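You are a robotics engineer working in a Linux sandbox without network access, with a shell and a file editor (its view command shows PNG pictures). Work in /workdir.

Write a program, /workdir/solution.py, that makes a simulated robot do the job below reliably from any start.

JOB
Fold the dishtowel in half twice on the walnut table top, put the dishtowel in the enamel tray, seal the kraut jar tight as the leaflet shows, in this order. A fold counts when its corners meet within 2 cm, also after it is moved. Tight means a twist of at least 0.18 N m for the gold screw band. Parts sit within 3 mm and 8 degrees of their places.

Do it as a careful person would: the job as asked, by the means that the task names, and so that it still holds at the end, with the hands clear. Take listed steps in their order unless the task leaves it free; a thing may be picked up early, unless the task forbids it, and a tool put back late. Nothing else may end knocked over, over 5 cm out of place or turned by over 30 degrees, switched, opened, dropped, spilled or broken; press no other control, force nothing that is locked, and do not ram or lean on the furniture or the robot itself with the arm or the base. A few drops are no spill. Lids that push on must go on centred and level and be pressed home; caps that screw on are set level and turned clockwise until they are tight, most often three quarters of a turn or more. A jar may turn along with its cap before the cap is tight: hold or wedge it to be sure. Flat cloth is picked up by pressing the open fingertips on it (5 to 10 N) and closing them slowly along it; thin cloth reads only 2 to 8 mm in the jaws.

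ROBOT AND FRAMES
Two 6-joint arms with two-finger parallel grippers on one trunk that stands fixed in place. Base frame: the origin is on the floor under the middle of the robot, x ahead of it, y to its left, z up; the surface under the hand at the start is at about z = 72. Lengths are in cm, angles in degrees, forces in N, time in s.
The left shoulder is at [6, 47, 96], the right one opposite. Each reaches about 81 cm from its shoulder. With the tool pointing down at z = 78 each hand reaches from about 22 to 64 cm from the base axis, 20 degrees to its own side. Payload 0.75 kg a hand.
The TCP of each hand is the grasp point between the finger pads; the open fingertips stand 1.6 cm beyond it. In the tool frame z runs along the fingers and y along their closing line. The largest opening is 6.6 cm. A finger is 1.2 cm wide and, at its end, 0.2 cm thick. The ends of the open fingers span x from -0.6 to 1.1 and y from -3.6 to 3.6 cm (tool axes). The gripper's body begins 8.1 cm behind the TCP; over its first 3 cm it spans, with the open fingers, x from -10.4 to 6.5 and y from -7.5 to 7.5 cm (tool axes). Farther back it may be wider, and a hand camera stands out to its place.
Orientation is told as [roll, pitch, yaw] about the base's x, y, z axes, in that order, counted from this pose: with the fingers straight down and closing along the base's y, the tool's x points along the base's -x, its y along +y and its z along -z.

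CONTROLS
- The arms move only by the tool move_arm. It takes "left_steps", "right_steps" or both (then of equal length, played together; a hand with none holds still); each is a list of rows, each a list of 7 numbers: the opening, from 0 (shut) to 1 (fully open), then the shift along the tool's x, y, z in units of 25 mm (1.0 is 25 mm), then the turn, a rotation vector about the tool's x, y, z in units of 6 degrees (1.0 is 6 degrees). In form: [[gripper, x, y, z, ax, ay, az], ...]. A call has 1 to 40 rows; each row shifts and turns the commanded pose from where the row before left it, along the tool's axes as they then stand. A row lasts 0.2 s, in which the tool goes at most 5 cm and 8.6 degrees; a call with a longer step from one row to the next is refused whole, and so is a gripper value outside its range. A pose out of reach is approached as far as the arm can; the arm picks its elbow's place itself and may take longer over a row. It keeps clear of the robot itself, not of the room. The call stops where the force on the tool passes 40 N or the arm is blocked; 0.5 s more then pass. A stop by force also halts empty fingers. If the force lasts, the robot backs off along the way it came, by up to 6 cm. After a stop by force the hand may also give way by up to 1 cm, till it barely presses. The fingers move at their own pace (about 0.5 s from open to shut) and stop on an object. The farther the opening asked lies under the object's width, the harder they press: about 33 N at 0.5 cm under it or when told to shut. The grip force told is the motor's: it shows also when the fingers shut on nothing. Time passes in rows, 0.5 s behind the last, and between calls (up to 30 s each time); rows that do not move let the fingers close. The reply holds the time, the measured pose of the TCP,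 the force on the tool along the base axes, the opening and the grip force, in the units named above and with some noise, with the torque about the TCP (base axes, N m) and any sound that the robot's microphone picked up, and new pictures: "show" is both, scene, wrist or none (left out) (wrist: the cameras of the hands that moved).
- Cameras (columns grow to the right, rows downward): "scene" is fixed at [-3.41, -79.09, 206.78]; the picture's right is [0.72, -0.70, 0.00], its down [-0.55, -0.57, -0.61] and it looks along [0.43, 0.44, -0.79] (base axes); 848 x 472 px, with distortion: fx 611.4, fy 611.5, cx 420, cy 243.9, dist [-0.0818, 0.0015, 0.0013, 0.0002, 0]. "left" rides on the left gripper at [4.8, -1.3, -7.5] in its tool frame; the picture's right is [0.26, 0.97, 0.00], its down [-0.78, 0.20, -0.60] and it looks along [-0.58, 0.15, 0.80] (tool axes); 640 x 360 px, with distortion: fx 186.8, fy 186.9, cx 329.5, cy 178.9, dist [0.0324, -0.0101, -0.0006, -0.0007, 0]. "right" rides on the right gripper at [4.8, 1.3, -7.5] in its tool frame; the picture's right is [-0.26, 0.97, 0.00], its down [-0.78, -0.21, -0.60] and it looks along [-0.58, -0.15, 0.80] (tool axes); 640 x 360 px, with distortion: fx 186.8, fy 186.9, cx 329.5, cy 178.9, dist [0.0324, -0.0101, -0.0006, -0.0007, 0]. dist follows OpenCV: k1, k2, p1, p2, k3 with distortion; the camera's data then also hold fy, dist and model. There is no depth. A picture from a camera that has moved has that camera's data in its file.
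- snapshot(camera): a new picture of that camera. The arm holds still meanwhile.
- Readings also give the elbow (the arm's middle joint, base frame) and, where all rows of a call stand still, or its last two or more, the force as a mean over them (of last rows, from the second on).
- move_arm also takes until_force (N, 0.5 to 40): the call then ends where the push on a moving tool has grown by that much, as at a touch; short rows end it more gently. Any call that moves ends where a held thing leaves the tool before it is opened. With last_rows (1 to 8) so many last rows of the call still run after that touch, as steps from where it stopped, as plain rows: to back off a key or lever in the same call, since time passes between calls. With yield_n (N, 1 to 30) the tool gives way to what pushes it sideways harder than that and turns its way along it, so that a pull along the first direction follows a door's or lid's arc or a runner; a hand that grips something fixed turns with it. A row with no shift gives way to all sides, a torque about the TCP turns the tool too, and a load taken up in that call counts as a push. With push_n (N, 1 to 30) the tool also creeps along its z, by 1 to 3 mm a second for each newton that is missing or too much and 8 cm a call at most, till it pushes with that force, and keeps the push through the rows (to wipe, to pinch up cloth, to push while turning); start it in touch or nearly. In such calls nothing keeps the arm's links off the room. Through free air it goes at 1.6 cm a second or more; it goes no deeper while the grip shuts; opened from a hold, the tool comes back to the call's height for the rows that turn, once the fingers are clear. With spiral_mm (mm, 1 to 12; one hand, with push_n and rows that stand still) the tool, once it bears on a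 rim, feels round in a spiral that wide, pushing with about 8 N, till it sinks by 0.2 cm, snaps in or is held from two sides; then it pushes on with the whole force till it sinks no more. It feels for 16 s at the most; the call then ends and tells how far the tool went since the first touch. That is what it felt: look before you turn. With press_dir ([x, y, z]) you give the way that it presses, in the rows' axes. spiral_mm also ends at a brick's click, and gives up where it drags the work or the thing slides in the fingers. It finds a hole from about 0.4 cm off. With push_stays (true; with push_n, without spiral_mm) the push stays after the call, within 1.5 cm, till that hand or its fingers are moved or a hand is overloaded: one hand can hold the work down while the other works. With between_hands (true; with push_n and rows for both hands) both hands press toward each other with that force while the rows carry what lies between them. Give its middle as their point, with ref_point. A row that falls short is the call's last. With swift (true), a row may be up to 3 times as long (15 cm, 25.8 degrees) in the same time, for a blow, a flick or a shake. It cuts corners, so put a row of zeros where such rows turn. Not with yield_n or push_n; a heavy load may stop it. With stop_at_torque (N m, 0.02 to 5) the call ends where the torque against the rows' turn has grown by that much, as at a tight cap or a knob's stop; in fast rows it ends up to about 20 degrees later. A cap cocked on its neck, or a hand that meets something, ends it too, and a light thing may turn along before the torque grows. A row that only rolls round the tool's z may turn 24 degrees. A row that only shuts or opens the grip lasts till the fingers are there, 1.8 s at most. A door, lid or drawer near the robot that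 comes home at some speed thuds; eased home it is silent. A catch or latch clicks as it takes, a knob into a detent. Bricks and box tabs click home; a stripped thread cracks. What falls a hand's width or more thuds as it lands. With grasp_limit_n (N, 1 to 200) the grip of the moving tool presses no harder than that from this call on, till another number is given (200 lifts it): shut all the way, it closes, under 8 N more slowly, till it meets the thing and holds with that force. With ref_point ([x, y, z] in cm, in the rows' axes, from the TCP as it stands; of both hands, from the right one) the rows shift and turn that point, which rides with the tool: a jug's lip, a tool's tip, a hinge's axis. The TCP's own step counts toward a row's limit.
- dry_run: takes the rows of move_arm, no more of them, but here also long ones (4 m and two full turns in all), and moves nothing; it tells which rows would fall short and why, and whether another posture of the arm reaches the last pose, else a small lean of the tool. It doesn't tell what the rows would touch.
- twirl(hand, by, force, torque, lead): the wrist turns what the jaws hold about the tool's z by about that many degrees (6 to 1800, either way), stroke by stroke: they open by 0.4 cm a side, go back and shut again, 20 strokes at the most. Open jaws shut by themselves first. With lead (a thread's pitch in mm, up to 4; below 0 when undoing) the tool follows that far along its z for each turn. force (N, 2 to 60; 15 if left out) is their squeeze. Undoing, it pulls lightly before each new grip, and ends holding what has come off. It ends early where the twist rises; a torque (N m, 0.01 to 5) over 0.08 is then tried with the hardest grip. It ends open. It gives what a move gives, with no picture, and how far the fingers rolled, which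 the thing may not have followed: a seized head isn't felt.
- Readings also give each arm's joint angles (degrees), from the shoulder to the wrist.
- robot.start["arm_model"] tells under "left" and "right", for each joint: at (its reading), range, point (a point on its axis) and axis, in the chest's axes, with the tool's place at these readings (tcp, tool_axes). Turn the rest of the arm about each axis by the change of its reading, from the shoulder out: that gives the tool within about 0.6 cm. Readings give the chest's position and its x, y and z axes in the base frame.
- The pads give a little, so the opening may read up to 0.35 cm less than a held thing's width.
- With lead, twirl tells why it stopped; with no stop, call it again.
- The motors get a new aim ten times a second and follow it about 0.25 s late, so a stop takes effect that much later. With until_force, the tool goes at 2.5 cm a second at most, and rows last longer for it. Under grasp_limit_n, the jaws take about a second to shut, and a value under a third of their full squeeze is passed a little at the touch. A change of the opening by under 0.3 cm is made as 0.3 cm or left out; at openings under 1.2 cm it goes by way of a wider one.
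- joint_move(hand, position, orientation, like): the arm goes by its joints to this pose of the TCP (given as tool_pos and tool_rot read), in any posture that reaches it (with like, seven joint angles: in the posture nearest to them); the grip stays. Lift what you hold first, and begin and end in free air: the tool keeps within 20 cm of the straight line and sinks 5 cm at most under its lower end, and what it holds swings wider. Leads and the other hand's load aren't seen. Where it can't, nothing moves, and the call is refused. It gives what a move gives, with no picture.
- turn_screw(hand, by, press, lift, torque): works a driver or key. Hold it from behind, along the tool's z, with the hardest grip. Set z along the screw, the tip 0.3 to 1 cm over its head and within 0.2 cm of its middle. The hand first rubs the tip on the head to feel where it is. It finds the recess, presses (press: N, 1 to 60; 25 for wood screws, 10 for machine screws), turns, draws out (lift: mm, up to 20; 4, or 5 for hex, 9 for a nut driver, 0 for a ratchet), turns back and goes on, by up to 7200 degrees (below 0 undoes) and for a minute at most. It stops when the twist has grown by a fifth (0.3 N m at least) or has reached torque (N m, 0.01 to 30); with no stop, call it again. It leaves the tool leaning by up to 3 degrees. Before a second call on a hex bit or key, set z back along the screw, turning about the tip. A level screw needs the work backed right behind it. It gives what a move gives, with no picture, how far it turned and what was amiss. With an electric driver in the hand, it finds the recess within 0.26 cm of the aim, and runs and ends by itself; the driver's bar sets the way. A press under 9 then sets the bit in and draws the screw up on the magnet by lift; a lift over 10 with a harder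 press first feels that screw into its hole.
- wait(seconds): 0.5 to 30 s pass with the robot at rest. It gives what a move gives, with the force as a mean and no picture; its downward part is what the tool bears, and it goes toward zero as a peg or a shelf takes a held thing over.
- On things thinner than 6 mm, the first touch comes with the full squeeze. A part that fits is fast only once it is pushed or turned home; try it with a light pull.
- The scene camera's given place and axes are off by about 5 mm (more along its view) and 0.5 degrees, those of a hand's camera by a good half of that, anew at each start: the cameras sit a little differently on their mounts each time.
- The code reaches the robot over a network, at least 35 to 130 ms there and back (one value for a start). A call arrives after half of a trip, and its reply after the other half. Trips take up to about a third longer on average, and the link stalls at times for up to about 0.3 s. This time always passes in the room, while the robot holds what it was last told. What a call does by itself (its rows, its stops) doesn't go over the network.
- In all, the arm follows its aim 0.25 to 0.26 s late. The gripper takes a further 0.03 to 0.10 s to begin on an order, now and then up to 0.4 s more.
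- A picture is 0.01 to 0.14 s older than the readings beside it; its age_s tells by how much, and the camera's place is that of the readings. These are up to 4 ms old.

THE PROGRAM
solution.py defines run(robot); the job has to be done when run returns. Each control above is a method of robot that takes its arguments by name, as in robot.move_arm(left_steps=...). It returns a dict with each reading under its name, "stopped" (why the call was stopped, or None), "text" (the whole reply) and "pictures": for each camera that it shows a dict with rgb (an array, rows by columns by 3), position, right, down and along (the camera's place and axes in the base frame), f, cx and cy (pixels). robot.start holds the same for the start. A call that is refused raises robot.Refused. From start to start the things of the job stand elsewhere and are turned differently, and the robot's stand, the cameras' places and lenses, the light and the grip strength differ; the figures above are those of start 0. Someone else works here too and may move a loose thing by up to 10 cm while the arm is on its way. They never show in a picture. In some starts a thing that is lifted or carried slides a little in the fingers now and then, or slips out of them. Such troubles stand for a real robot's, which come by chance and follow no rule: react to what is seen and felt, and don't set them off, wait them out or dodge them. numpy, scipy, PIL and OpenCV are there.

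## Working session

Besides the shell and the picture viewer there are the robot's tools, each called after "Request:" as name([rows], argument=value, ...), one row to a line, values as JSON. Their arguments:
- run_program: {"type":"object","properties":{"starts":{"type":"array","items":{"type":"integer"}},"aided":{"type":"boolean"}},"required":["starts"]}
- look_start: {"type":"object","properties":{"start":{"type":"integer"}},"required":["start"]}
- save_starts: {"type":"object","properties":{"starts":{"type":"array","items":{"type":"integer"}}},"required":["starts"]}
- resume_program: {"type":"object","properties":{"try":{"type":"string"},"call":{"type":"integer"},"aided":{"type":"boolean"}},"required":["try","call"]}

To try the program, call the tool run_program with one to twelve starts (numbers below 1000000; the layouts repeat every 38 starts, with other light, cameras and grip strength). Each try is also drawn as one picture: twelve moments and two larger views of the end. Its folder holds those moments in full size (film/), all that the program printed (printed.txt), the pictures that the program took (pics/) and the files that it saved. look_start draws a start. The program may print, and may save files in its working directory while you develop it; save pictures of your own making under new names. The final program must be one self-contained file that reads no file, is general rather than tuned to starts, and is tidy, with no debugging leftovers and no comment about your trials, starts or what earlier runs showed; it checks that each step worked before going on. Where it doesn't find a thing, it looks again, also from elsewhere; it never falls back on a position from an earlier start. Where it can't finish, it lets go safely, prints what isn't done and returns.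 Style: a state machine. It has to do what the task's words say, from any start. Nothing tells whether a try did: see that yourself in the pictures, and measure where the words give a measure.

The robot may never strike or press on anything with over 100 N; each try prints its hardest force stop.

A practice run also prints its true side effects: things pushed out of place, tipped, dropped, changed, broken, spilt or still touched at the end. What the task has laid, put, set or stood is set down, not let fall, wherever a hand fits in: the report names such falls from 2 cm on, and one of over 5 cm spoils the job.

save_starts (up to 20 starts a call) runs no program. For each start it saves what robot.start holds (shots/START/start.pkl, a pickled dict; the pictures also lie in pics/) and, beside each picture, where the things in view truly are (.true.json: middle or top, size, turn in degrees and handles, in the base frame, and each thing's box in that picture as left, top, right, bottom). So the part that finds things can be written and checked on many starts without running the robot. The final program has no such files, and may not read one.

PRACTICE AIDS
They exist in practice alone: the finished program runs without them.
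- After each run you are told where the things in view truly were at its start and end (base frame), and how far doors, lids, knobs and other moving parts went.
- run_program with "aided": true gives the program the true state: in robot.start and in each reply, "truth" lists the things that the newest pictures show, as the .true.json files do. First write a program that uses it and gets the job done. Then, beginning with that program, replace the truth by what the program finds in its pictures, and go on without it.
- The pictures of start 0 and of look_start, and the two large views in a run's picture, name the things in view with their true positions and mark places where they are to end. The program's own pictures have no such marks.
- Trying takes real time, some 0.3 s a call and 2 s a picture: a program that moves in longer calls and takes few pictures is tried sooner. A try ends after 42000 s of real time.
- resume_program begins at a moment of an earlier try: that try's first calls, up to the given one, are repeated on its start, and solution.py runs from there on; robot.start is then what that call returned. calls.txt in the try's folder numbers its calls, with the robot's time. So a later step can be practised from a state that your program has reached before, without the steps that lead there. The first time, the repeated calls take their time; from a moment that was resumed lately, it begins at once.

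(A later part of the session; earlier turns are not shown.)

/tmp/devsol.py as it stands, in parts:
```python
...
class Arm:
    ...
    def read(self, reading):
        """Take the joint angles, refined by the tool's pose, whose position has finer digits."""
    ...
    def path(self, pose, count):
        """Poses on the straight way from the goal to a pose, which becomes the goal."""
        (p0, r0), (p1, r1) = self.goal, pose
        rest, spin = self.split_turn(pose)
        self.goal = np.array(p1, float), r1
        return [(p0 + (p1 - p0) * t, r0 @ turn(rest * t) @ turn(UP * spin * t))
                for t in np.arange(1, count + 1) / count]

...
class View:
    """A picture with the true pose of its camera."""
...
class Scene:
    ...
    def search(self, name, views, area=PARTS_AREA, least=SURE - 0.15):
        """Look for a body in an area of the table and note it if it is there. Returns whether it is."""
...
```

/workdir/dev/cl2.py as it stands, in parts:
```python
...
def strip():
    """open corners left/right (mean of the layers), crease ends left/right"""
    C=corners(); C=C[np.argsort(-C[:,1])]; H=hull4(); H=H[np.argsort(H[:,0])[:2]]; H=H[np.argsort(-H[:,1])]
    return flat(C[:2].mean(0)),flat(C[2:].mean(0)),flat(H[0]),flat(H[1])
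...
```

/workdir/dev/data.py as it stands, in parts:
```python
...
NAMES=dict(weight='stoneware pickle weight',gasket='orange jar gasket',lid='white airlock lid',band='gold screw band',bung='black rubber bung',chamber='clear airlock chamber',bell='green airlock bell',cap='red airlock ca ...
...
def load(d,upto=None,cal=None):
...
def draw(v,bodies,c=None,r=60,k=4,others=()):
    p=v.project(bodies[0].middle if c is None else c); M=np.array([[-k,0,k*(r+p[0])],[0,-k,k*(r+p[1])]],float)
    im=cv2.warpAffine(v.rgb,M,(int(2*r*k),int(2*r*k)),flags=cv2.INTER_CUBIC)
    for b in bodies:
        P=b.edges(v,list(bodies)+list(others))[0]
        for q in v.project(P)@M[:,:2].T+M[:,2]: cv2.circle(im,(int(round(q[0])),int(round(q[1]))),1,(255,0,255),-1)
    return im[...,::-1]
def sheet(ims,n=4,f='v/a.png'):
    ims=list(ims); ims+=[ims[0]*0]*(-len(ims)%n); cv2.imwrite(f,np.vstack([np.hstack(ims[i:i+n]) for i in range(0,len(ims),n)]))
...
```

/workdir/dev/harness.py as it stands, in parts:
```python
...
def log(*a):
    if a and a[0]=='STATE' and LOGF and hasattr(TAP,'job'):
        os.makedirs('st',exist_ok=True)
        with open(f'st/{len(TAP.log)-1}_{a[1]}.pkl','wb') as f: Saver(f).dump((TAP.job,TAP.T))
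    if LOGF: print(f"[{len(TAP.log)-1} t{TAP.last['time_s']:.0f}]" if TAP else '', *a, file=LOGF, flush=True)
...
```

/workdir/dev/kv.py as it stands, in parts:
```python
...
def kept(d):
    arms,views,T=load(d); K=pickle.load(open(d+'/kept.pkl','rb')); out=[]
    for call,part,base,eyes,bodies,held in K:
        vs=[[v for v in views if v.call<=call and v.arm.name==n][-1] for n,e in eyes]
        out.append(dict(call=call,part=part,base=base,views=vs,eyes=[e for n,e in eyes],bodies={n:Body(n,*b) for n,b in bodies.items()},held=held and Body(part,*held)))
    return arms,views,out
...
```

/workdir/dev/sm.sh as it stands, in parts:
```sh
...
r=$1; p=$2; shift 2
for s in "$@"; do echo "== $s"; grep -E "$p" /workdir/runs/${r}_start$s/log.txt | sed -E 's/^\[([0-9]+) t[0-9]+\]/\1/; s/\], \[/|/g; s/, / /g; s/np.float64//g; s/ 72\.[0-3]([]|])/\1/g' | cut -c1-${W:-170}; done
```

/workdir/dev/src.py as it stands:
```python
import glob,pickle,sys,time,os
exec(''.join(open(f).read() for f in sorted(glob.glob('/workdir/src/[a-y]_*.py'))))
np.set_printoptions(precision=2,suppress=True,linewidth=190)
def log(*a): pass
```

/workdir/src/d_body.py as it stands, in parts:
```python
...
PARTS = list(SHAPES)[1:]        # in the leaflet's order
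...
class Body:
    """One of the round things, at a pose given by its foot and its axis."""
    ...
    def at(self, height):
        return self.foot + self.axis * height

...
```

```bash
cd /workdir; awk '/inspected bung/{n++} /STATE fetch/{g=1} g&&/inspected bung/{f=1} f' runs/051_start71/log.txt | grep -v "STATE\|low look\|side \[" | cut -c1-150 | head -150
```

```text
[312 t630] inspected bung [65.7 39.  73.2] lean 0 m0.96 err [ 0.38 -0.35  0.25] T0
[318 t640] at grasp 0.09 [0.65 0.05 2.85] [-13.9   1.4  -0.5]
[319 t642] gripped 1.55
[320 t644] load [ 0.65 -0.02  2.87] [-0.25 -0.   -0.97] merit 0.55 w 1.53 bung [65.6 39.  74.5] lean 0 m0.55 err [ 0.42 -0.38  0.18] T1
[324 t651] still there [-0. -0.  0.] 0.42 [ 0.01 -0.   -0.02]
[324 t651] load [ 0.62 -0.04  2.88] [-0.25 -0.   -0.97] merit 0.37 w 1.53 bung [40.2 11.2 87.2] lean 1 m0.37 err [ 0.21 -0.26  0.18] T1
[329 t657] over [0.02 0.02 0.32] [-6.5  6.8 -4.2] [-0.1  0. ] z13.5 T1
[330 t659] down [ 0.05 -0.11 -0.06] [ 0.32 -0.07  1.76] [-0.1 -0.1] z13.1 T1
[331 t663] stir 0.25 [-0.05  0.17 -0.17] [1.1 0.2 0.8] [-0.2  0.1] z13.0 T1
[332 t667] stir 0.33 [-0.03 -0.12 -0.1 ] [-1.5  1.5  1.3] [-0.1 -0.1] z13.1 T0
[333 t671] stir 0.40 [-0.03  0.1  -0.16] [-4.4  6.  -1.5] [-0.1  0. ] z13.0 T0
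[334 t676] stir 0.47 [-0.04 -0.05 -0.14] [-2.   1.5  0.8] [-0.1 -0.1] z13.0 T0
[335 t680] stir 0.55 [ 0.2  -0.11 -0.09] [ 5.8 -5.8  2.5] [0.1 0. ] z13.1 T2
[336 t684] stir 0.62 [-0.15 -0.03 -0.09] [ 1.1 -2.   2. ] [-0.3  0.1] z13.1 T3
[337 t688] stir 0.70 [ 0.18 -0.05  0.02] [-3.7  5.1  0.4] [0. 0.] z13.2 T4
[337 t688] TROUBLE insert the bung does not go in 
[342 t696] locate [0.02 0.11 0.  ] 0.65 jar [40.  11.5 77.9] lean 1 m0.00 err [ 0.16 -0.17  0.19] T0
[345 t700] still there [-0. -0.  0.] 0.44 [ 0.04 -0.01 -0.02]
[345 t700] load [ 0.6  -0.04  2.85] [-0.25 -0.   -0.97] merit 0.41 w 1.53 bung [39.9 11.6 87. ] lean 0 m0.41 err [ 0.33 -0.3   0.02] T4
[350 t706] over [-0.01 -0.07  0.28] [ 5.4 -4.9 -0.5] [-0.2  0. ] z13.4 T4
[351 t707] down [-0.05  0.03 -0.08] [ 4.08 -4.75  3.08] [-0.2  0.1] z13.1 T4
[352 t711] stir 0.25 [ 0.02  0.26 -0.15] [-5.8  7.6 -0.7] [-0.1  0.3] z13.0 T4
[353 t716] stir 0.33 [ 0.08 -0.13 -0.15] [ 1.3 -1.9  1.2] [-0.1 -0.1] z13.0 T3
[354 t720] stir 0.40 [ 0.04  0.3  -0.15] [-3.5  4.5 -0.2] [-0.1  0.3] z13.0 T4
[355 t724] stir 0.47 [-0.15 -0.18 -0.13] [-1.   0.7  1.8] [-0.3 -0.2] z12.9 T8
[356 t728] stir 0.55 [ 0.1  -0.08 -0.14] [ 5.1 -5.1  0.2] [-0.1 -0.1] z13.0 T7
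[357 t732] stir 0.62 [-0.06  0.16 -0.17] [ 1.4 -1.7  1.1] [-0.3  0.2] z12.9 T8
[358 t736] stir 0.70 [-0.12 -0.2  -0.12] [-2.9  1.9  0.2] [-0.3 -0.2] z13.0 T7
[358 t736] TROUBLE insert the bung does not go in 
[363 t744] locate [0.   0.02 0.  ] 0.65 jar [40.  11.6 77.9] lean 1 m0.00 err [ 0.16 -0.25  0.19] T0
[366 t748] still there [-0. -0.  0.] 0.44 [ 0.03 -0.01  0.02]
[366 t748] load [ 0.58 -0.04  2.84] [-0.26 -0.   -0.97] merit 0.37 w 1.53 bung [39.9 11.6 87.1] lean 0 m0.37 err [ 0.29 -0.31  0.01] T7
[371 t754] over [0.03 0.04 0.22] [ 6.5 -6.7 -0.1] [-0.2  0.1] z13.4 T7
[372 t755] down [-0.08  0.09 -0.15] [ 4.38 -5.36  3.02] [-0.3  0.1] z13.0 T6
[373 t760] stir 0.25 [-0.05  0.03 -0.19] [ 5.3 -5.8  2.3] [-0.3  0.1] z13.0 T6
[374 t764] stir 0.33 [-0.05  0.02 -0.23] [ 5.3 -5.5  1.4] [-0.2  0. ] z12.9 T6
[375 t765] sunk [-0.03  0.01 -0.23] [-3.69  5.66  0.29] [-0.2  0. ] z12.9 T6
[376 t769] stir 0.40 [ 0.03 -0.12 -0.23] [ 0.4 -0.8  1.2] [-0.2  0. ] z12.9 T8
[377 t771] sunk [-0.04  0.02 -0.23] [-4.19  5.85  1.38] [-0.3  0.1] z12.9 T8
[378 t775] stir 0.47 [-0.08  0.19 -0.2 ] [-3.9  6.1  4.5] [-0.3  0.3] z12.9 T9
[379 t776] sunk [ 0.06  0.05 -0.4 ] [ 3.75 -4.57 11.62] [-0.2  0.1] z12.7 T15
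[383 t781] let go [ 0.2 -0.2] z12.2 T31
[387 t788] locate [0.02 0.02 0.  ] 0.65 jar [40.  11.6 77.9] lean 1 m0.00 err [ 0.18 -0.23  0.19] T0
[388 t788] examined [ 0.62 -0.27  0.35] bung [40.6 11.3 85.6] lean 2 m0.54 err [ 0.56 -0.32 -0.01] T31 [ 0.2 -0.2] z12.2 T31
[388 t788] TROUBLE finish the bung does not sit right 
[389 t790] inspected bung [40.6 11.3 85.6] lean 2 m0.54 err [ 0.56 -0.32 -0.01] T31
[395 t798] at grasp 0.17 [0.06 0.03 2.6 ] [ 5.6 -6.8  0.1]
[396 t800] gripped 1.55
[397 t802] load [0.84 0.01 3.73] [-0.01  0.   -1.  ] merit 0.54 w 1.55 bung [39.5 11.5 86.5] lean 2 m0.54 err [-0.37 -0.06 -1.12] T29
[401 t806] still there [-0. -0.  0.] 0.46 [ 0.04 -0.01  0.04]
[401 t806] load [ 0.8  -0.    3.77] [-0.01  0.   -1.  ] merit 0.23 w 1.55 bung [40.  11.6 87.1] lean 0 m0.23 err [-0.36 -0.04 -1.14] T29
[406 t813] over [ 0.08 -0.08  0.39] [ 3.3 -3.1 -0.6] [ 0.6 -0.3] z14.4 T29
[407 t814] down [-0.1  -0.02 -0.25] [0.1  0.19 0.71] [ 0.4 -0.2] z13.8 T29
[408 t816] sunk [-0.2   0.03 -0.71] [ 3.67 -2.96  3.08] [ 0.3 -0.2] z13.3 T29
[412 t820] let go [ 0.2 -0.2] z12.1 T25
[416 t827] locate [ 0.   -0.02  0.  ] 0.66 jar [40.  11.6 77.9] lean 1 m0.00 err [ 0.18 -0.25  0.19] T0
[417 t827] examined [ 0.47 -0.21  0.27] bung [40.4 11.3 85.5] lean 1 m0.60 err [ 0.41 -0.3   0.02] T25 [ 0.2 -0.2] z12.1 T25
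[420 t833]    STOP stopped in row 10 (left hand): the force on the tool passed its limit at 40 N (the readings are from after the stop); the commanded
[420 t833] push 22 [-0.38  0.14  0.01] [ 1.7 -2.4  4.8] [-0.1  0. ] z12.2 T1
[425 t841] locate [-0.04  0.    0.  ] 0.64 jar [39.9 11.6 77.9] lean 1 m0.00 err [ 0.14 -0.25  0.19] T0
[426 t841] examined [-0.03  0.01  0.04] bung [39.9 11.5 85.3] lean 2 m0.72 err [ 0.12 -0.2   0.19] T1 [ 0.  -0.1] z12.2 T1
[429 t850] inspected chamber [54.8 35.  74.7] lean 0 m0.72 err [ 0.34 -0.29  0.17] T0
[434 t859] at grasp 0.07 [0.02 0.03 3.54] [ 1.2  0.1 -2. ]
[435 t861] gripped 3.13
[436 t862] load [-0.04  0.06  3.55] [ 0.02 -0.   -1.  ] merit 0.59 w 3.13 chamber [55.  35.2 76.7] lean 1 m0.59 err [ 0.4  -0.25  0.06] T0
[440 t869] still there [-0. -0.  0.] 0.44 [ 0.01 -0.   -0.03]
[440 t869] load [-0.05  0.07  3.56] [ 0.02 -0.   -1.  ] merit 0.35 w 3.13 chamber [40.  11.5 89.8] lean 1 m0.35 err [ 0.33 -0.22 -0.01] T1
[445 t875] over [0.03 0.01 0.17] [ 6.5 -7.5  0.2] [-0.2 -0.1] z14.4 T1
[446 t876] down [ 0.06  0.03 -0.23] [ 5.24 -4.    8.99] [-0.1  0. ] z13.9 T2
[450 t881] over [-0.1  -0.1   0.26] [ 2.7 -3.2 -1.6] [-0.3 -0.1] z14.4 T3
[451 t883] down [-0.2  -0.06 -0.51] [-0.5   1.03  9.8 ] [-0.4 -0.1] z13.7 T4
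[452 t884] sunk [ 0.05 -0.13 -0.93] [ 12.09 -10.51  12.39] [-0.1 -0.2] z13.4 T14
[454 t884] load [0.78 0.11 2.79] [-0.27 -0.   -0.96] merit 0.39 w 3.13 chamber [39.8 11.4 88.5] lean 16 m0.39 err [ 0.12 -0.05  0.19] T14
[454 t884] TROUBLE insert the chamber does not go in 
[459 t893] locate [0. 0. 0.] 0.65 jar [39.9 11.6 77.9] lean 1 m0.00 err [ 0.14 -0.15  0.19] T0
[462 t896] still there [-0. -0.  0.] 0.5 [ 0.08 -0.01 -0.12]
[462 t896] load [0.76 0.13 2.81] [-0.28 -0.   -0.96] merit 0.29 w 3.09 chamber [39.9 11.6 89.8] lean 0 m0.29 err [ 0.08 -0.09  0.07] T1
[467 t902] over [-0.09  0.07  0.33] [-4.6  6.9 -4.1] [-0.1 -0.1] z14.5 T1
[468 t904] down [ 0.11 -0.21 -0.12] [-0.29 -1.2  11.6 ] [ 0.  -0.3] z14.0 T0
[470 t906] over [-0.07  0.11  0.28] [-2.8  3.4 -3.4] [-0.1  0. ] z14.4 T1
[471 t907] down [-0.08  0.04 -0.9 ] [ 2.1  -2.14  5.46] [-0.1 -0.1] z13.3 T0
[472 t909] sunk [-0.06  0.07 -1.31] [ 5.53 -4.05  4.64] [-0.1 -0.1] z12.8 T0
[474 t909] load [0.77 0.11 2.76] [-0.28 -0.01 -0.96] merit 0.32 w 3.09 chamber [39.8 11.6 87.5] lean 0 m0.32 err [ 0.06 -0.03  0.09] T0
[478 t914] let go [-0.2 -0.2] z12.2 T5
[482 t921] locate [-0.02  0.    0.  ] 0.66 jar [39.9 11.6 77.9] lean 1 m0.00 err [ 0.12 -0.15  0.19] T0
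[483 t921] examined [-0.12 -0.13  0.07] chamber [39.8 11.3 87.3] lean 4 m0.57 err [ 0.15 -0.19  0.37] T5 [-0.2 -0.2] z12.2 T5
[486 t930] inspected bell [40.9 40.5 73.6] lean 0 m0.73 err [ 0.39 -0.23  0.12] T0
[494 t942] at grasp 0.19 [-0.17 -0.03  3.72] [ 0.6  1.3 -4.1]
[495 t944] gripped 1.85
[496 t945] load [-0.2   0.04  3.72] [ 0.01  0.   -1.  ] merit 0.48 w 1.85 bell [41.1 40.6 75.5] lean 1 m0.48 err [ 0.37 -0.19  0.01] T0
[500 t952] still there [-0. -0.  0.] 0.31 [ 0.1  -0.02 -0.02]
[500 t952] load [-0.18  0.03  3.63] [ 0.02  0.   -1.  ] merit 0.41 w 1.85 bell [39.5 11.2 92.8] lean 1 m0.41 err [ 0.24 -0.2   0.05] T0
[505 t958] over [0.02 0.03 0.21] [ 1.8 -0.9 -1.8] [-0.4 -0.3] z17.9 T1
[506 t960] down [-0.07 -0.01 -0.11] [ 0.24 -1.42  1.72] [-0.5 -0.3] z17.6 T1
[507 t964] stir 0.25 [ 0.36  0.26 -0.17] [-4.6  4.3 -1.5] [-0.1  0. ] z17.5 T1
[508 t968] stir 0.33 [ 0.16  0.1  -0.12] [-2.9  1.5  1.2] [-0.1 -0.2] z17.5 T5
[509 t972] stir 0.40 [ 0.4   0.13 -0.13] [ 2.9 -2.3  2.6] [ 0.1 -0.2] z17.5 T8
[510 t976] stir 0.47 [ 0.21  0.12 -0.18] [-5.1  5.  -1.9] [ 0.  -0.2] z17.4 T11
[511 t981] stir 0.55 [ 0.35  0.05 -0.17] [ 2.1 -0.8  0.6] [ 0.2 -0.3] z17.4 T14
[512 t985] stir 0.62 [ 0.13  0.38 -0.16] [-5.2  4.6 -0.7] [0. 0.] z17.4 T17
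[513 t989] stir 0.70 [ 0.42 -0.   -0.26] [-6.3  5.7 -1.4] [ 0.4 -0.4] z17.3 T24
[513 t989] TROUBLE insert the bell does not go in 
[518 t997] locate [ 0.   -0.02  0.  ] 0.66 jar [39.9 11.5 77.9] lean 1 m0.00 err [ 0.12 -0.17  0.19] T0
[521 t1001] still there [-0. -0.  0.] 0.33 [-0.04  0.01  0.02]
[521 t1001] load [-0.63  0.05  4.2 ] [ 0.15  0.   -0.99] merit 0.47 w 1.85 bell [39.9 11.4 91.7] lean 7 m0.47 err [ 0.01 -0.1  -0.63] T23
[526 t1007] over [-0.03 -0.02  0.33] [-4.7  5.8 -3.2] [-0.2 -0.4] z18.5 T16
[527 t1009] down [ 0.01 -0.04 -0.24] [ 7.14 -6.67  4.43] [-0.2 -0.4] z18.0 T16
[528 t1012] sunk [ 0.29 -0.24 -1.73] [ 7.95 -7.38  8.8 ] [ 0.  -0.5] z17.2 T15
[532 t1016] let go [ 0.  -0.6] z17.2 T14
[536 t1023] locate [ 0.04 -0.02  0.  ] 0.65 jar [40.  11.5 77.9] lean 1 m0.00 err [ 0.16 -0.19  0.19] T0
[537 t1023] examined [ 0.49 -0.48 -0.25] bell [40.3 10.9 88.3] lean 1 m0.42 err [ 0.52 -0.2  -2.72] T14 [ 0.  -0.6] z17.2 T14
[537 t1023] TROUBLE finish the bell does not sit right 
[538 t1026] inspected bell [40.3 10.9 88.3] lean 1 m0.42 err [ 0.52 -0.2  -2.72] T14
[545 t1035] at grasp 0.25 [-0.06 -0.02  4.03] [-3.5  4.9 -3.4]
[546 t1037] gripped 2.65
[549 t1040] TROUBLE fetch the bell is not in the fingers 
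[549 t1040] inspected bell [41.2 10.7 88.3] lean 1 m0.00 err [ 1.66 -0.42 -2.6 ] T10
[555 t1048] at grasp 0.59 [0.13 0.24 4.31] [ 0.6 -2.2  7. ]
[556 t1054] gripped 2.3
[559 t1058] TROUBLE fetch the bell is not in the fingers 
[559 t1058] inspected bell [40.8 11.2 88.4] lean 1 m0.00 err [ 1.23 -0.03  0.07] T6
[565 t1065] at grasp 0.06 [-0.01 -0.03  3.75] [ 6.6 -7.6  0.9]
[566 t1066] gripped 3.13
[569 t1070] TROUBLE fetch the bell is not in the fingers 
[569 t1070] inspected bell [40.  11.  88.4] lean 1 m0.00 err [ 0.39 -0.23  0.07] T6
[574 t1076] at grasp 0.07 [0.02 0.03 3.85] [-1.1  1.  -0.8]
[575 t1078] gripped 3.15
[578 t1082] TROUBLE fetch the bell is not in the fingers 
```

```bash
cd /workdir; for s in 24 49 51 69 32 36 11 12 30 107; do echo "== $s"; awk '/inspected chamber/{f=1} /inspected bell/{f=0} /STATE insert/{if(f) g=1} /STATE finish/{g=0} /STATE line_up/{g=0} (g&&f&&/over|down|sunk|load|TROUBLE|let go/){print}' runs/051_start$s/log.txt | sed -E 's/^\[[0-9]+ t[0-9]+\] //; s/\] \[ *-?[0-9.]+ +-?[0-9.]+ +(-?[0-9.]+) *\] \[/] F\1 [/; s/ +/ /g' | grep -v "^over" | cut -c1-110 | tr '\n' '|'; echo; done
```

```text
== 24
down [ 0.16 -0.03 -0.52] F9.53 [-0.3 0. ] z13.7 T4|sunk [ 0.39 -0.11 -0.73] F11.27 [-0.1 -0.1] z13.4 T9|down [ 0.07 -0.04 -0.45] F8.12 [-0.5 -0.1] z13.7 T10|sunk [ 0.22 -0.11 -0.84] F10.32 [-0.3 -0.1] z13.3 T14|load [1.78 0.01 2.8 ] [-0.68 0.02 -0.73] merit 0.38 w 3.08 chamber [38.8 11.4 88.2] lean 17 m0.38 err [-0.35 -|TROUBLE insert the chamber does not go in |down [ 0.03 0. -0.34] F4.86 [-0.2 -0.1] z13.6 T2|down [-0.03 -0.14 -0.19] F9.02 [-0.1 -0.2] z13.7 T1|down [-0.08 -0.01 -0.55] F6.84 [-0.2 0. ] z13.4 T1|sunk [-0. 0.03 -1.28] F4.27 [-0.1 0. ] z12.7 T1|load [ 1.77 -0. 2.92] [-0.67 0.02 -0.74] merit 0.35 w 3.08 chamber [38.8 11.4 87.2] lean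 0 m0.35 err [-0.4 -0.|let go [-0.2 -0.1] z12.2 T3|
== 49
down [-0.02 -0.01 -0.35] F9.92 [ 0. -0.2] z13.7 T0|down [ 0.02 0.16 -1.01] F3.46 [0. 0.] z13.1 T1|sunk [ 0.06 0.18 -1.79] F6.31 [0. 0.] z12.3 T0|load [-2.14 0.12 2.99] [ 0.69 -0.01 -0.73] merit 0.45 w 3.12 chamber [34.6 7.5 86.8] lean 0 m0.45 err [ 0.07 0|let go [0. 0.] z12.3 T0|
== 51
down [ 0.19 -0.19 0.02] F16.37 [ 0.1 -0.3] z13.8 T1|down [ 0.07 0.04 -0.77] F5.4 [ 0. -0.1] z13.0 T2|sunk [ 0.12 0.02 -1.55] F5.83 [ 0. -0.1] z12.3 T1|load [0.02 0.08 3.6 ] [ 0.01 0. -1. ] merit 0.44 w 3.07 chamber [34.4 7.5 86.9] lean 0 m0.44 err [ 0.34 0.03 -|let go [ 0. -0.1] z12.3 T1|
== 69
down [ 0.09 0.06 -0.49] F6.88 [-0.2 0.1] z13.7 T1|sunk [ 0.16 0.12 -1.45] F4.03 [-0.1 0.1] z12.8 T1|load [-0.19 0.05 3.71] [ 0.02 0.01 -1. ] merit 0.38 w 3.1 chamber [34.2 6.2 87.2] lean 1 m0.38 err [ 0.06 0.1 |let go [-0.1 0.1] z12.3 T1|
== 32
down [-0.04 -0.24 -0.44] F10.07 [-0.3 -0.3] z13.9 T1|sunk [ 0.16 -0.43 -0.59] F12.96 [-0.2 -0.5] z13.8 T1|down [-0.03 -0.12 -0.5 ] F6.96 [-0.3 -0.2] z13.8 T2|sunk [ 0.06 -0.27 -0.63] F13.9 [-0.3 -0.3] z13.7 T3|down [-0.03 0. -0.53] F11.11 [-0.3 -0.1] z13.7 T4|sunk [ 0.11 -0.09 -0.65] F10.72 [-0.2 -0.1] z13.6 T7|down [ 0.02 -0.02 -0.61] F9.97 [-0.2 -0.1] z13.6 T9|sunk [ 0.2 -0.14 -0.77] F12.6 [-0.1 -0.2] z13.3 T13|load [0.79 0.03 3.23] [-0.28 0.01 -0.96] merit 0.41 w 3.1 chamber [32.1 5.5 88.2] lean 15 m0.41 err [-0.1 0.56|TROUBLE insert the chamber does not go in |down [-0.06 0.03 -0.8 ] F4.67 [-0.2 0. ] z13.3 T2|sunk [-0.07 0.08 -1.55] F2.43 [-0.2 0. ] z12.5 T2|load [0.7 0.02 3.28] [-0.27 0.01 -0.96] merit 0.33 w 3.1 chamber [32. 5.6 87. ] lean 0 m0.33 err [-0.07 0.54 -|let go [-0.1 0. ] z12.3 T0|
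== 36
down [ 0.14 0.04 -0.7 ] F9.79 [0.1 0. ] z13.3 T2|sunk [ 0.09 0.12 -1.62] F3.16 [0. 0.] z12.4 T2|load [-0.19 0.11 3.61] [ 0.03 -0.01 -1. ] merit 0.37 w 3.1 chamber [42.2 13.9 86.8] lean 0 m0.37 err [ 0.71 -0|let go [0. 0.] z12.3 T1|
== 11
down [ 0. -0.06 -0.31] F8.8 [-0.2 -0.1] z13.9 T0|down [ 0.03 0.16 -0.39] F7.38 [-0.1 0.1] z13.7 T0|down [-0.08 0.16 -0.71] F6.19 [-0.2 0.1] z13.4 T1|sunk [ 0.07 0.12 -1.49] F3.91 [-0.1 0.1] z12.6 T2|load [-1.87 0.05 2.68] [ 0.7 0.01 -0.72] merit 0.48 w 3.12 chamber [34.2 7.8 87.5] lean 2 m0.48 err [-0. 0.08 |let go [-0.1 0.1] z12.2 T3|
== 12
down [ 0.13 0. -0.67] F7.78 [0. 0.1] z13.5 T1|sunk [ 0.18 0.03 -1.47] F2.69 [0. 0.1] z12.7 T1|load [-0.1 0.06 3.69] [ 0.01 -0. -1. ] merit 0.32 w 3.1 chamber [38.4 17.3 87.1] lean 1 m0.32 err [-0.01 -0.51|let go [0. 0.1] z12.3 T1|
== 30
down [-0.17 -0. -0.96] F3.93 [0. 0.1] z12.7 T0|sunk [-0.2 -0.08 -1.45] F8.51 [-0.1 0. ] z12.3 T0|load [-1.85 0.01 2.69] [ 0.7 0.01 -0.72] merit 0.53 w 3.07 chamber [37.1 9.5 87.1] lean 0 m0.53 err [ 0.28 -0.|let go [0. 0.] z12.3 T0|
== 107
down [ 0.12 -0.14 -0.26] F14.89 [-0.3 0.2] z13.9 T2|down [ 0.03 -0.02 -0.28] F11.88 [-0.3 0.2] z13.9 T2|down [-0.04 -0.13 -0.3 ] F15.58 [-0.4 0.1] z13.8 T3|down [-0.03 0.1 -0.31] F11.87 [-0.4 0.4] z13.8 T4|down [ 0.28 0.04 -0.34] F15.24 [-0.1 0.3] z13.8 T4|down [-0.29 -0.02 -0.36] F14.99 [-0.7 0.3] z13.8 T5|down [ 0.21 0.13 -0.35] F11.36 [-0.2 0.4] z13.8 T5|down [-0.15 0.14 -0.37] F15.45 [-0.5 0.4] z13.7 T6|down [ 0.13 0.27 -0.34] F14.82 [-0.2 0.5] z13.8 T7|down [-0.13 -0.29 -0.43] F13.62 [-0.5 0. ] z13.6 T9|sunk [ 0.08 -0.32 -0.68] F13.21 [-0.2 -0.1] z13.3 T17|down [-0.09 0.23 -0.54] F8.82 [-0.3 0.5] z13.4 T18|sunk [ 0.17 0.13 -0.83] F12.91 [-0.1 0.4] z13.0 T27|load [ 1.22 -0.06 2.75] [-0.49 -0.01 -0.87] merit 0.37 w 3.13 chamber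 [33.6 6.7 88.2] lean 29 m0.37 err [-0.23|TROUBLE insert the chamber does not go in |down [ 0.16 -0.2 -0.1 ] F11.56 [ 0.1 -0.1] z13.8 T3|down [-0.17 -0.06 -0.55] F5.1 [-0.2 0.1] z13.3 T3|sunk [-0.19 -0.05 -1.22] F3.78 [-0.2 0.1] z12.7 T3|load [ 1.16 -0.06 2.79] [-0.48 -0.01 -0.87] merit 0.34 w 3.13 chamber [33.5 6.4 87.3] lean 1 m0.34 err [-0.24 |let go [-0.1 0. ] z12.3 T1|
```

```bash
cd /workdir; cat > dev/ins.py <<'E'
import glob,re,sys,collections
R=collections.defaultdict(list)
for f in sorted(sum((glob.glob(f'/workdir/runs/{r}_start*/log.txt') for r in sys.argv[1:]),[])):
    part=None; cur=None
    for l in open(f):
        if m:=re.search(r'\] inspected (\w+)',l): part=m[1]
        if 'STATE insert' in l: cur=dict(n=0,p=0,first=None); R[part].append((f.split('/')[-2].replace('_start','/'),cur))
        elif 'STATE' in l: cur=None
        if cur is not None:
            cur['n']+=' stir ' in l
            if '] down' in l:
                cur['p']+=1
                if not cur['first']: cur['first']=re.sub(r' +',' ',l.split(']')[-2].split('[')[-1]).strip()
            if 'TROUBLE' in l: cur['bad']=1
            if m:=re.search(r'T(\d+)\s*$',l): cur['T']=max(cur.get('T',0),int(m[1]))
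for p,v in R.items():
    print(p,' '.join(f"{c['n']+c['p']-1}{'!'*c.get('bad',0)}"+(f"T{c['T']}" if c.get('T',0)>6 else '') for k,c in v))
    if p in('bung','bell','chamber','cap','band'): print('    ',' '.join(f"({c['first']}){c['n']+c['p']-1}" for k,c in v))
E
python3 dev/ins.py 036 051
```

```text
weight 2 1 7! 6 0 2 0 0 0 0 1 2 0 1 1 1 0 0 0 1 2 0
gasket 0 0 0 0 0 0 0 0 0 0 0 0 0 0 0 0 0 0 0
lid 0 0 0 0 0 0 0 0 0 0 0 0 0 0 0 0 0 0 0
band 0 1 0 0 1 1 1 1 0 0 0 0 0T10 0 0 0 1 7! 1 0
     (-0.1 0.1)0 (0. -0.1)1 (-0.1 0.1)0 (0. 0.)0 (0.1 0.)1 (0.2 -0.1)1 (-0.1 -0.1)1 (0. 0.1)1 (-0.1 0.1)0 (-0.1 0.)0 (-0.2 0.)0 (0.1 -0.1)0 (0. -0.1)0 (0. 0.)0 (-0.1 -0.1)0 (-0.2 0.)0 (0. -0.3)1 (-0.2 -0.1)7 (-0.1 -0.3)1 (0. -0.1)0
bung 3 0 0 0 3 1 0T29 2 0 0 0 4 1 1 0 5 1 2 7! 7!T8 4T31 0T29
     (0. 0.1)3 (-0.1 0.1)0 (-0.1 0.1)0 (0. 0.)0 (0. 0.)3 (-0.1 0.)1 (0.1 0.)0 (0. 0.)2 (0. 0.)0 (-0.2 0.)0 (-0.1 0.)0 (-0.1 0.)4 (0. 0.1)1 (0. 0.)1 (0. -0.1)0 (0. -0.1)5 (0. -0.1)1 (0. -0.1)2 (-0.1 -0.1)7 (-0.2 0.1)7 (-0.3 0.1)4 (0.4 -0.2)0
chamber 7! 1 0 0 0 1 0 0 10!T27 1 2 0 1!T14 2 0 3!T13 0 0 1 1 0 1!T14 1
     (-0.3 -0.2)7 (-0.2 -0.2)1 (-0.1 0.2)0 (-0.2 0.)0 (0. 0.)0 (-0.1 0.)1 (-0.2 0.)0 (-0.1 0.)0 (-0.3 0.2)10 (0.1 -0.1)1 (-0.2 -0.1)2 (0. 0.1)0 (-0.3 0.)1 (-0.2 -0.1)2 (0. 0.1)0 (-0.3 -0.3)3 (-0.2 0.)0 (0.1 0.)0 (0. -0.2)1 (0.1 -0.3)1 (-0.2 0.1)0 (-0.1 0.)1 (0. -0.3)1
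bell 0 0T8 0 0 0T7 1 0T7 0 0T8 0 0 0 0 0 0 0 0 7!T24 0T16
     (-0.2 -0.1)0 (-0.4 0.1)0 (-0.2 0.1)0 (0. 0.1)0 (-0.4 0.)0 (-0.3 0.)1 (-0.4 0.1)0 (-0.1 0.)0 (-0.5 0.1)0 (0.1 0.1)0 (-0.3 -0.1)0 (0.3 0.2)0 (-0.1 0.1)0 (-0.1 0.)0 (-0.6 0.2)0 (0. -0.2)0 (-0.1 0.1)0 (-0.5 -0.3)7 (-0.2 -0.4)0
cap 0 0 0 0T9 0 0 0 0 0 0 1 0T10 0 1 1 0 0
     (-0.2 0.1)0 (0. 0.1)0 (-0.3 -0.1)0 (-0.2 0.1)0 (-0.1 0.1)0 (0. 0.)0 (-0.2 0.1)0 (-0.2 0.)0 (-0.4 0.1)0 (0. 0.1)0 (-0.3 -0.1)1 (-0.1 0.2)0 (-0.1 0.)0 (0. -0.2)1 (-0.2 0.)1 (0. -0.1)0 (-0.2 0.3)0
```

```bash
cd /workdir; cat > dev/ins2.py <<'E'
import glob,re,sys,collections,numpy as np
np.set_printoptions(precision=2,suppress=True,linewidth=200)
R=collections.defaultdict(list)
num=lambda s:np.array([float(x) for x in s.split()])
for f in sorted(sum((glob.glob(f'/workdir/runs/{r}_start*/log.txt') for r in sys.argv[1:]),[])):
    part=None; first=False; loads=[]
    for l in open(f):
        if m:=re.search(r'\] inspected (\w+)',l): part=m[1]; loads=[]; seen=False
        if m:=re.search(r'\] at grasp \S+ \[([^\]]*)\]',l): loads=[num(m[1])]
        if m:=re.search(r'\] load \[([^\]]*)\] \[([^\]]*)\] merit (\S+)',l): loads.append(num(m[1])); ax=num(m[2]); me=float(m[3])
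        if (m:=re.search(r'\] over \[([^\]]*)\] \[[^\]]*\] \[([^\]]*)\] z(\S+) T(\d+)',l)) and not seen:
            seen=True; R[part].append((f.split('/')[-2].replace('_start','/'),num(m[2])-num(m[1])[:2],float(m[3])-num(m[1])[2],int(m[4]),loads[1]-loads[0],loads[-1]-loads[1],ax,me))
for p,v in R.items():
    E=np.array([x[1] for x in v]); print(p,len(v),'truth-model',E.mean(0),E.std(0),'z',np.mean([x[2] for x in v]).round(2),np.std([x[2] for x in v]).round(2),'lift',np.mean([x[4] for x in v],0),'side',np.mean([x[5] for x in v],0),np.std([x[5] for x in v],0))
    if p in('chamber','bell'):
        for x in v: print('    ',x[0],x[1],round(x[2],2),'T',x[3],x[4],x[5],x[6],x[7])
E
python3 dev/ins2.py 036 051
```

```text
weight 21 truth-model [-0.18 -0.06] [0.1  0.05] z 11.47 0.15 lift [-0.07  0.01 -0.01] side [ 0.05  0.03 -0.05] [0.05 0.02 0.1 ]
gasket 19 truth-model [-0.11 -0.06] [0.08 0.06] z 11.62 0.15 lift [ 0.02  0.02 -0.01] side [ 0.02  0.01 -0.03] [0.03 0.01 0.04]
lid 19 truth-model [-0.1  -0.06] [0.09 0.07] z 11.45 0.15 lift [-0.03  0.03  0.06] side [-0.01  0.    0.03] [0.02 0.01 0.1 ]
band 19 truth-model [-0.04 -0.09] [0.1  0.08] z 12.1 0.09 lift [ 0.02  0.01 -0.05] side [ 0.   -0.01 -0.  ] [0.03 0.02 0.05]
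bung 20 truth-model [-0.01 -0.01] [0.14 0.08] z 13.23 0.24 lift [ 0.01 -0.    0.13] side [ 0.   -0.01 -0.02] [0.03 0.01 0.08]
chamber 18 truth-model [-0.16 -0.02] [0.14 0.12] z 14.09 0.18 lift [-0.07  0.07  0.11] side [ 0.02 -0.   -0.07] [0.06 0.01 0.16]
     036/15 [-0.26 -0.24] 13.81 T 3 [-0.06  0.06  0.15] [ 0.    0.01 -0.61] [ 0.79  0.01 -0.61] 0.42
     036/17 [-0.09  0.16] 14.05 T 1 [0.03 0.08 0.16] [ 0.04 -0.04 -0.04] [ 0.65  0.01 -0.76] 0.43
     036/21 [-0.14  0.03] 14.18 T 0 [0.01 0.15 0.06] [-0.02  0.    0.  ] [-0.  0. -1.] 0.38
     036/26 [ 0.03 -0.11] 14.03 T 1 [-0.09  0.03  0.12] [ 0.   -0.01 -0.02] [ 0.27  0.   -0.96] 0.38
     036/29 [-0.1  -0.08] 14.15 T 0 [-0.08  0.03  0.03] [ 0.07 -0.01 -0.06] [ 0.  0. -1.] 0.41
     036/33 [-0.28  0.04] 14.26 T 1 [-0.05  0.12  0.14] [-0.03  0.    0.04] [ 0.01  0.   -1.  ] 0.43
     036/39 [0.03 0.08] 14.02 T 1 [-0.13  0.06  0.27] [ 0.03 -0.02 -0.17] [ 0.83  0.   -0.55] 0.63
     051/107 [-0.35  0.2 ] 14.16 T 1 [-0.06  0.11  0.05] [0.   0.01 0.  ] [ 0.02 -0.   -1.  ] 0.41
     051/11 [-0.23 -0.06] 14.16 T 0 [0.05 0.07 0.03] [ 0.08 -0.01 -0.09] [ 0.68 -0.   -0.73] 0.36
     051/12 [-0.18  0.04] 14.23 T 1 [-0.29  0.05  0.2 ] [ 0.06 -0.01 -0.06] [ 0.02 -0.   -1.  ] 0.42
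     051/24 [-0.4  0. ] 14.21 T 1 [-0.25  0.1   0.36] [-0.01  0.    0.01] [-0.42  0.02 -0.91] 0.4
     051/30 [0.12 0.14] 13.65 T 1 [-0.08  0.11  0.08] [ 0.2   0.01 -0.32] [ 0.7   0.   -0.71] 0.57
     051/32 [-0.28 -0.07] 14.33 T 1 [-0.03  0.1   0.14] [0.01 0.   0.02] [-0.01  0.01 -1.  ] 0.43
     051/36 [-0.09 -0.11] 14.05 T 2 [-0.1   0.03 -0.03] [-0.08  0.02 -0.01] [ 0.03 -0.01 -1.  ] 0.47
     051/49 [ 0.03 -0.17] 14.03 T 0 [0.06 0.03 0.06] [ 0.02  0.01 -0.01] [ 0.69 -0.01 -0.72] 0.39
     051/51 [-0.11 -0.14] 13.76 T 0 [-0.07  0.1   0.03] [ 0.04 -0.02  0.06] [ 0.01  0.   -1.  ] 0.46
     051/69 [-0.28  0.01] 14.23 T 1 [-0.09 -0.03  0.08] [-0.04  0.    0.01] [ 0.01  0.   -1.  ] 0.38
     051/71 [-0.23 -0.11] 14.23 T 1 [-0.06  0.03  0.01] [-0.01  0.01  0.01] [ 0.02 -0.   -1.  ] 0.35
bell 18 truth-model [-0.23 -0.03] [0.2  0.11] z 17.87 0.35 lift [-0.04  0.05  0.14] side [-0.05  0.01  0.15] [0.14 0.03 0.35]
     036/15 [-0.26 -0.1 ] 17.6 T 2 [-0.04  0.02  0.01] [0.   0.01 0.01] [ 0.03 -0.   -1.  ] 0.49
     036/17 [-0.49  0.11] 18.07 T 4 [-0.08  0.06  0.51] [-0.02  0.01  0.02] [-0.07  0.   -1.  ] 0.39
     036/21 [-0.25 -0.01] 17.52 T 0 [0.01 0.01 0.  ] [-0.01  0.01  0.01] [-0. -0. -1.] 0.47
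     036/26 [-0.06  0.01] 17.54 T 1 [-0.03  0.1   0.02] [-0.01  0.   -0.03] [ 0.01 -0.   -1.  ] 0.48
     036/29 [-0.39 -0.09] 17.96 T 5 [-0.06  0.07  0.45] [ 0.05 -0.01  0.02] [-0.26  0.   -0.96] 0.48
     036/33 [-0.28  0.08] 18.06 T 4 [-0.18  0.01  0.41] [ 0.   -0.01 -0.02] [-0.07  0.   -1.  ] 0.38
     036/39 [-0.32  0.01] 17.99 T 3 [-0.15  0.11  0.49] [ 0.07 -0.02  0.05] [-0.07  0.   -1.  ] 0.48
     051/107 [-0.11 -0.1 ] 17.61 T 2 [-0.06  0.06  0.04] [ 0.    0.02 -0.07] [-0.32 -0.   -0.95] 0.45
     051/11 [-0.59  0.07] 17.84 T 5 [0.1  0.09 0.38] [ 0.01  0.   -0.01] [-0.25  0.   -0.97] 0.46
     051/12 [0.01 0.04] 17.6 T 1 [0.01 0.05 0.03] [ 0.01  0.   -0.05] [ 0.02 -0.   -1.  ] 0.47
     051/24 [-0.3  -0.13] 17.54 T 2 [-0.05  0.01  0.03] [-0.01  0.01 -0.05] [ 0.03 -0.   -1.  ] 0.41
     051/30 [0.19 0.13] 18.41 T 1 [-0.01  0.15  0.01] [-0.03  0.05  0.9 ] [ 0.65  0.01 -0.76] 0.46
     051/32 [-0.12  0.07] 17.68 T 1 [-0.04  0.06  0.02] [-0.01  0.   -0.01] [ 0.02 -0.   -1.  ] 0.5
     051/36 [-0.04 -0.02] 17.55 T 1 [0.05 0.02 0.03] [0.   0.   0.14] [-0.02 -0.   -1.  ] 0.54
     051/49 [-0.5  -0.01] 18.43 T 5 [-0.01 -0.01  0.  ] [-0.44  0.11  1.02] [ 0.19 -0.   -0.98] 0.53
     051/51 [-0.01 -0.2 ] 17.73 T 1 [-0.06  0.04  0.01] [-0.07  0.01  0.05] [-0.06 -0.   -1.  ] 0.49
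     051/69 [-0.2  -0.02] 18.76 T 1 [-0.01 -0.07  0.02] [-0.4   0.08  0.85] [ 0.34  0.   -0.94] 0.55
     051/71 [-0.42 -0.33] 17.69 T 1 [-0.03  0.07  0.  ] [ 0.02 -0.01 -0.09] [ 0.02  0.   -1.  ] 0.41
cap 17 truth-model [-0.17  0.  ] [0.11 0.07] z 17.55 0.1 lift [0.03 0.02 0.03] side [ 0.03  0.01 -0.05] [0.03 0.02 0.05]
```

```bash
cd /workdir; cat > dev/rel.py <<'E'
exec(open('/workdir/dev/data.py').read())
import glob,sys
out=[]
for d in sorted(glob.glob('runs/051_start*'))+sorted(glob.glob('runs/036_start*')):
    if not os.path.exists(d+'/kept.pkl'): continue
    K=[k for k in pickle.load(open(d+'/kept.pkl','rb')) if len(k)==6 and k[5] is not None and k[1] in PARTS]
    if not K: continue
    L=pickle.load(open(d+'/log.pkl','rb')); arms,views,T=load(d); txt=open(d+'/log.txt').read()
    for call,part,base,eyes,bodies,held in K:
        vs=[[v for v in views if v.arm.name==n and v.call<=call][-1] for n,e in eyes]
        for v,(n,e) in zip(vs,eyes): v.eye=e
        TT={}
        for e in L[:call+1]:
            for t in e[2].get('truth') or []: TT[t['name']]=t
        out.append((d.split('/')[1],call,part,base,[{k:getattr(v,k) for k in('rgb','size','lens','distortion','eye','axes','open','width','tool')}|{'white':v.arm.white} for v in vs],bodies,held,{k:TT[n] for k,n in NAMES.items() if n in TT}))
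    print(d,len(K),flush=True)
pickle.dump(out,open('/tmp/rel.pkl','wb'))
E
OMP_NUM_THREADS=1 python3 dev/rel.py 2>&1 | tr '\n' ' '; ls -la /tmp/rel.pkl
```

```text
runs/051_start107 10 runs/051_start11 9 runs/051_start12 8 runs/051_start24 9 runs/051_start30 9 runs/051_start32 10 runs/051_start36 8 runs/051_start49 8 runs/051_start51 8 runs/051_start69 9 runs/051_start70 7 runs/051_start71 12 runs/036_start11 2 runs/036_start12 1 runs/036_start15 11 runs/036_start17 8 runs/036_start21 8 runs/036_start26 8 runs/036_start29 8 runs/036_start33 8 runs/036_start39 8 -rw-r--r-- 1 agent agent 312266065 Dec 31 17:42 /tmp/rel.pkl
```

```bash
cd /workdir; cat > dev/rel0.py <<'E'
exec(open('/workdir/dev/data.py').read())
import types
def cases(parts=PARTS):
    for run,call,part,base,vs,bodies,held,T in pickle.load(open('/tmp/rel.pkl','rb')):
        if part not in parts: continue
        V=[]
        for d in vs:
            v=View.__new__(View); v.__dict__.update(d); v.arm=types.SimpleNamespace(white=d['white']); V.append(v)
        B={n:Body(n,*b) for n,b in bodies.items()}
        yield run,call,part,B[base],V,B,Body(part,*held),T
E
cat > /tmp/a.py <<'E'
exec(open('/workdir/dev/rel0.py').read())
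ims=[]
for run,call,part,base,(above,side),B,held,T in cases(['chamber']):
    if run[:3]=='051' and len(ims)<12:
        st=[B[n] for n in('jar','lid','band','bung')]+[held]
        im=draw(side,st,c=base.at(2.5),r=36,k=5); cv2.putText(im:=np.ascontiguousarray(im),run[4:],(5,20),0,.6,(0,255,255),2); ims.append(im)
sheet(ims,4)
E
OMP_NUM_THREADS=1 python3 /tmp/a.py
```

```text
(no output)
```

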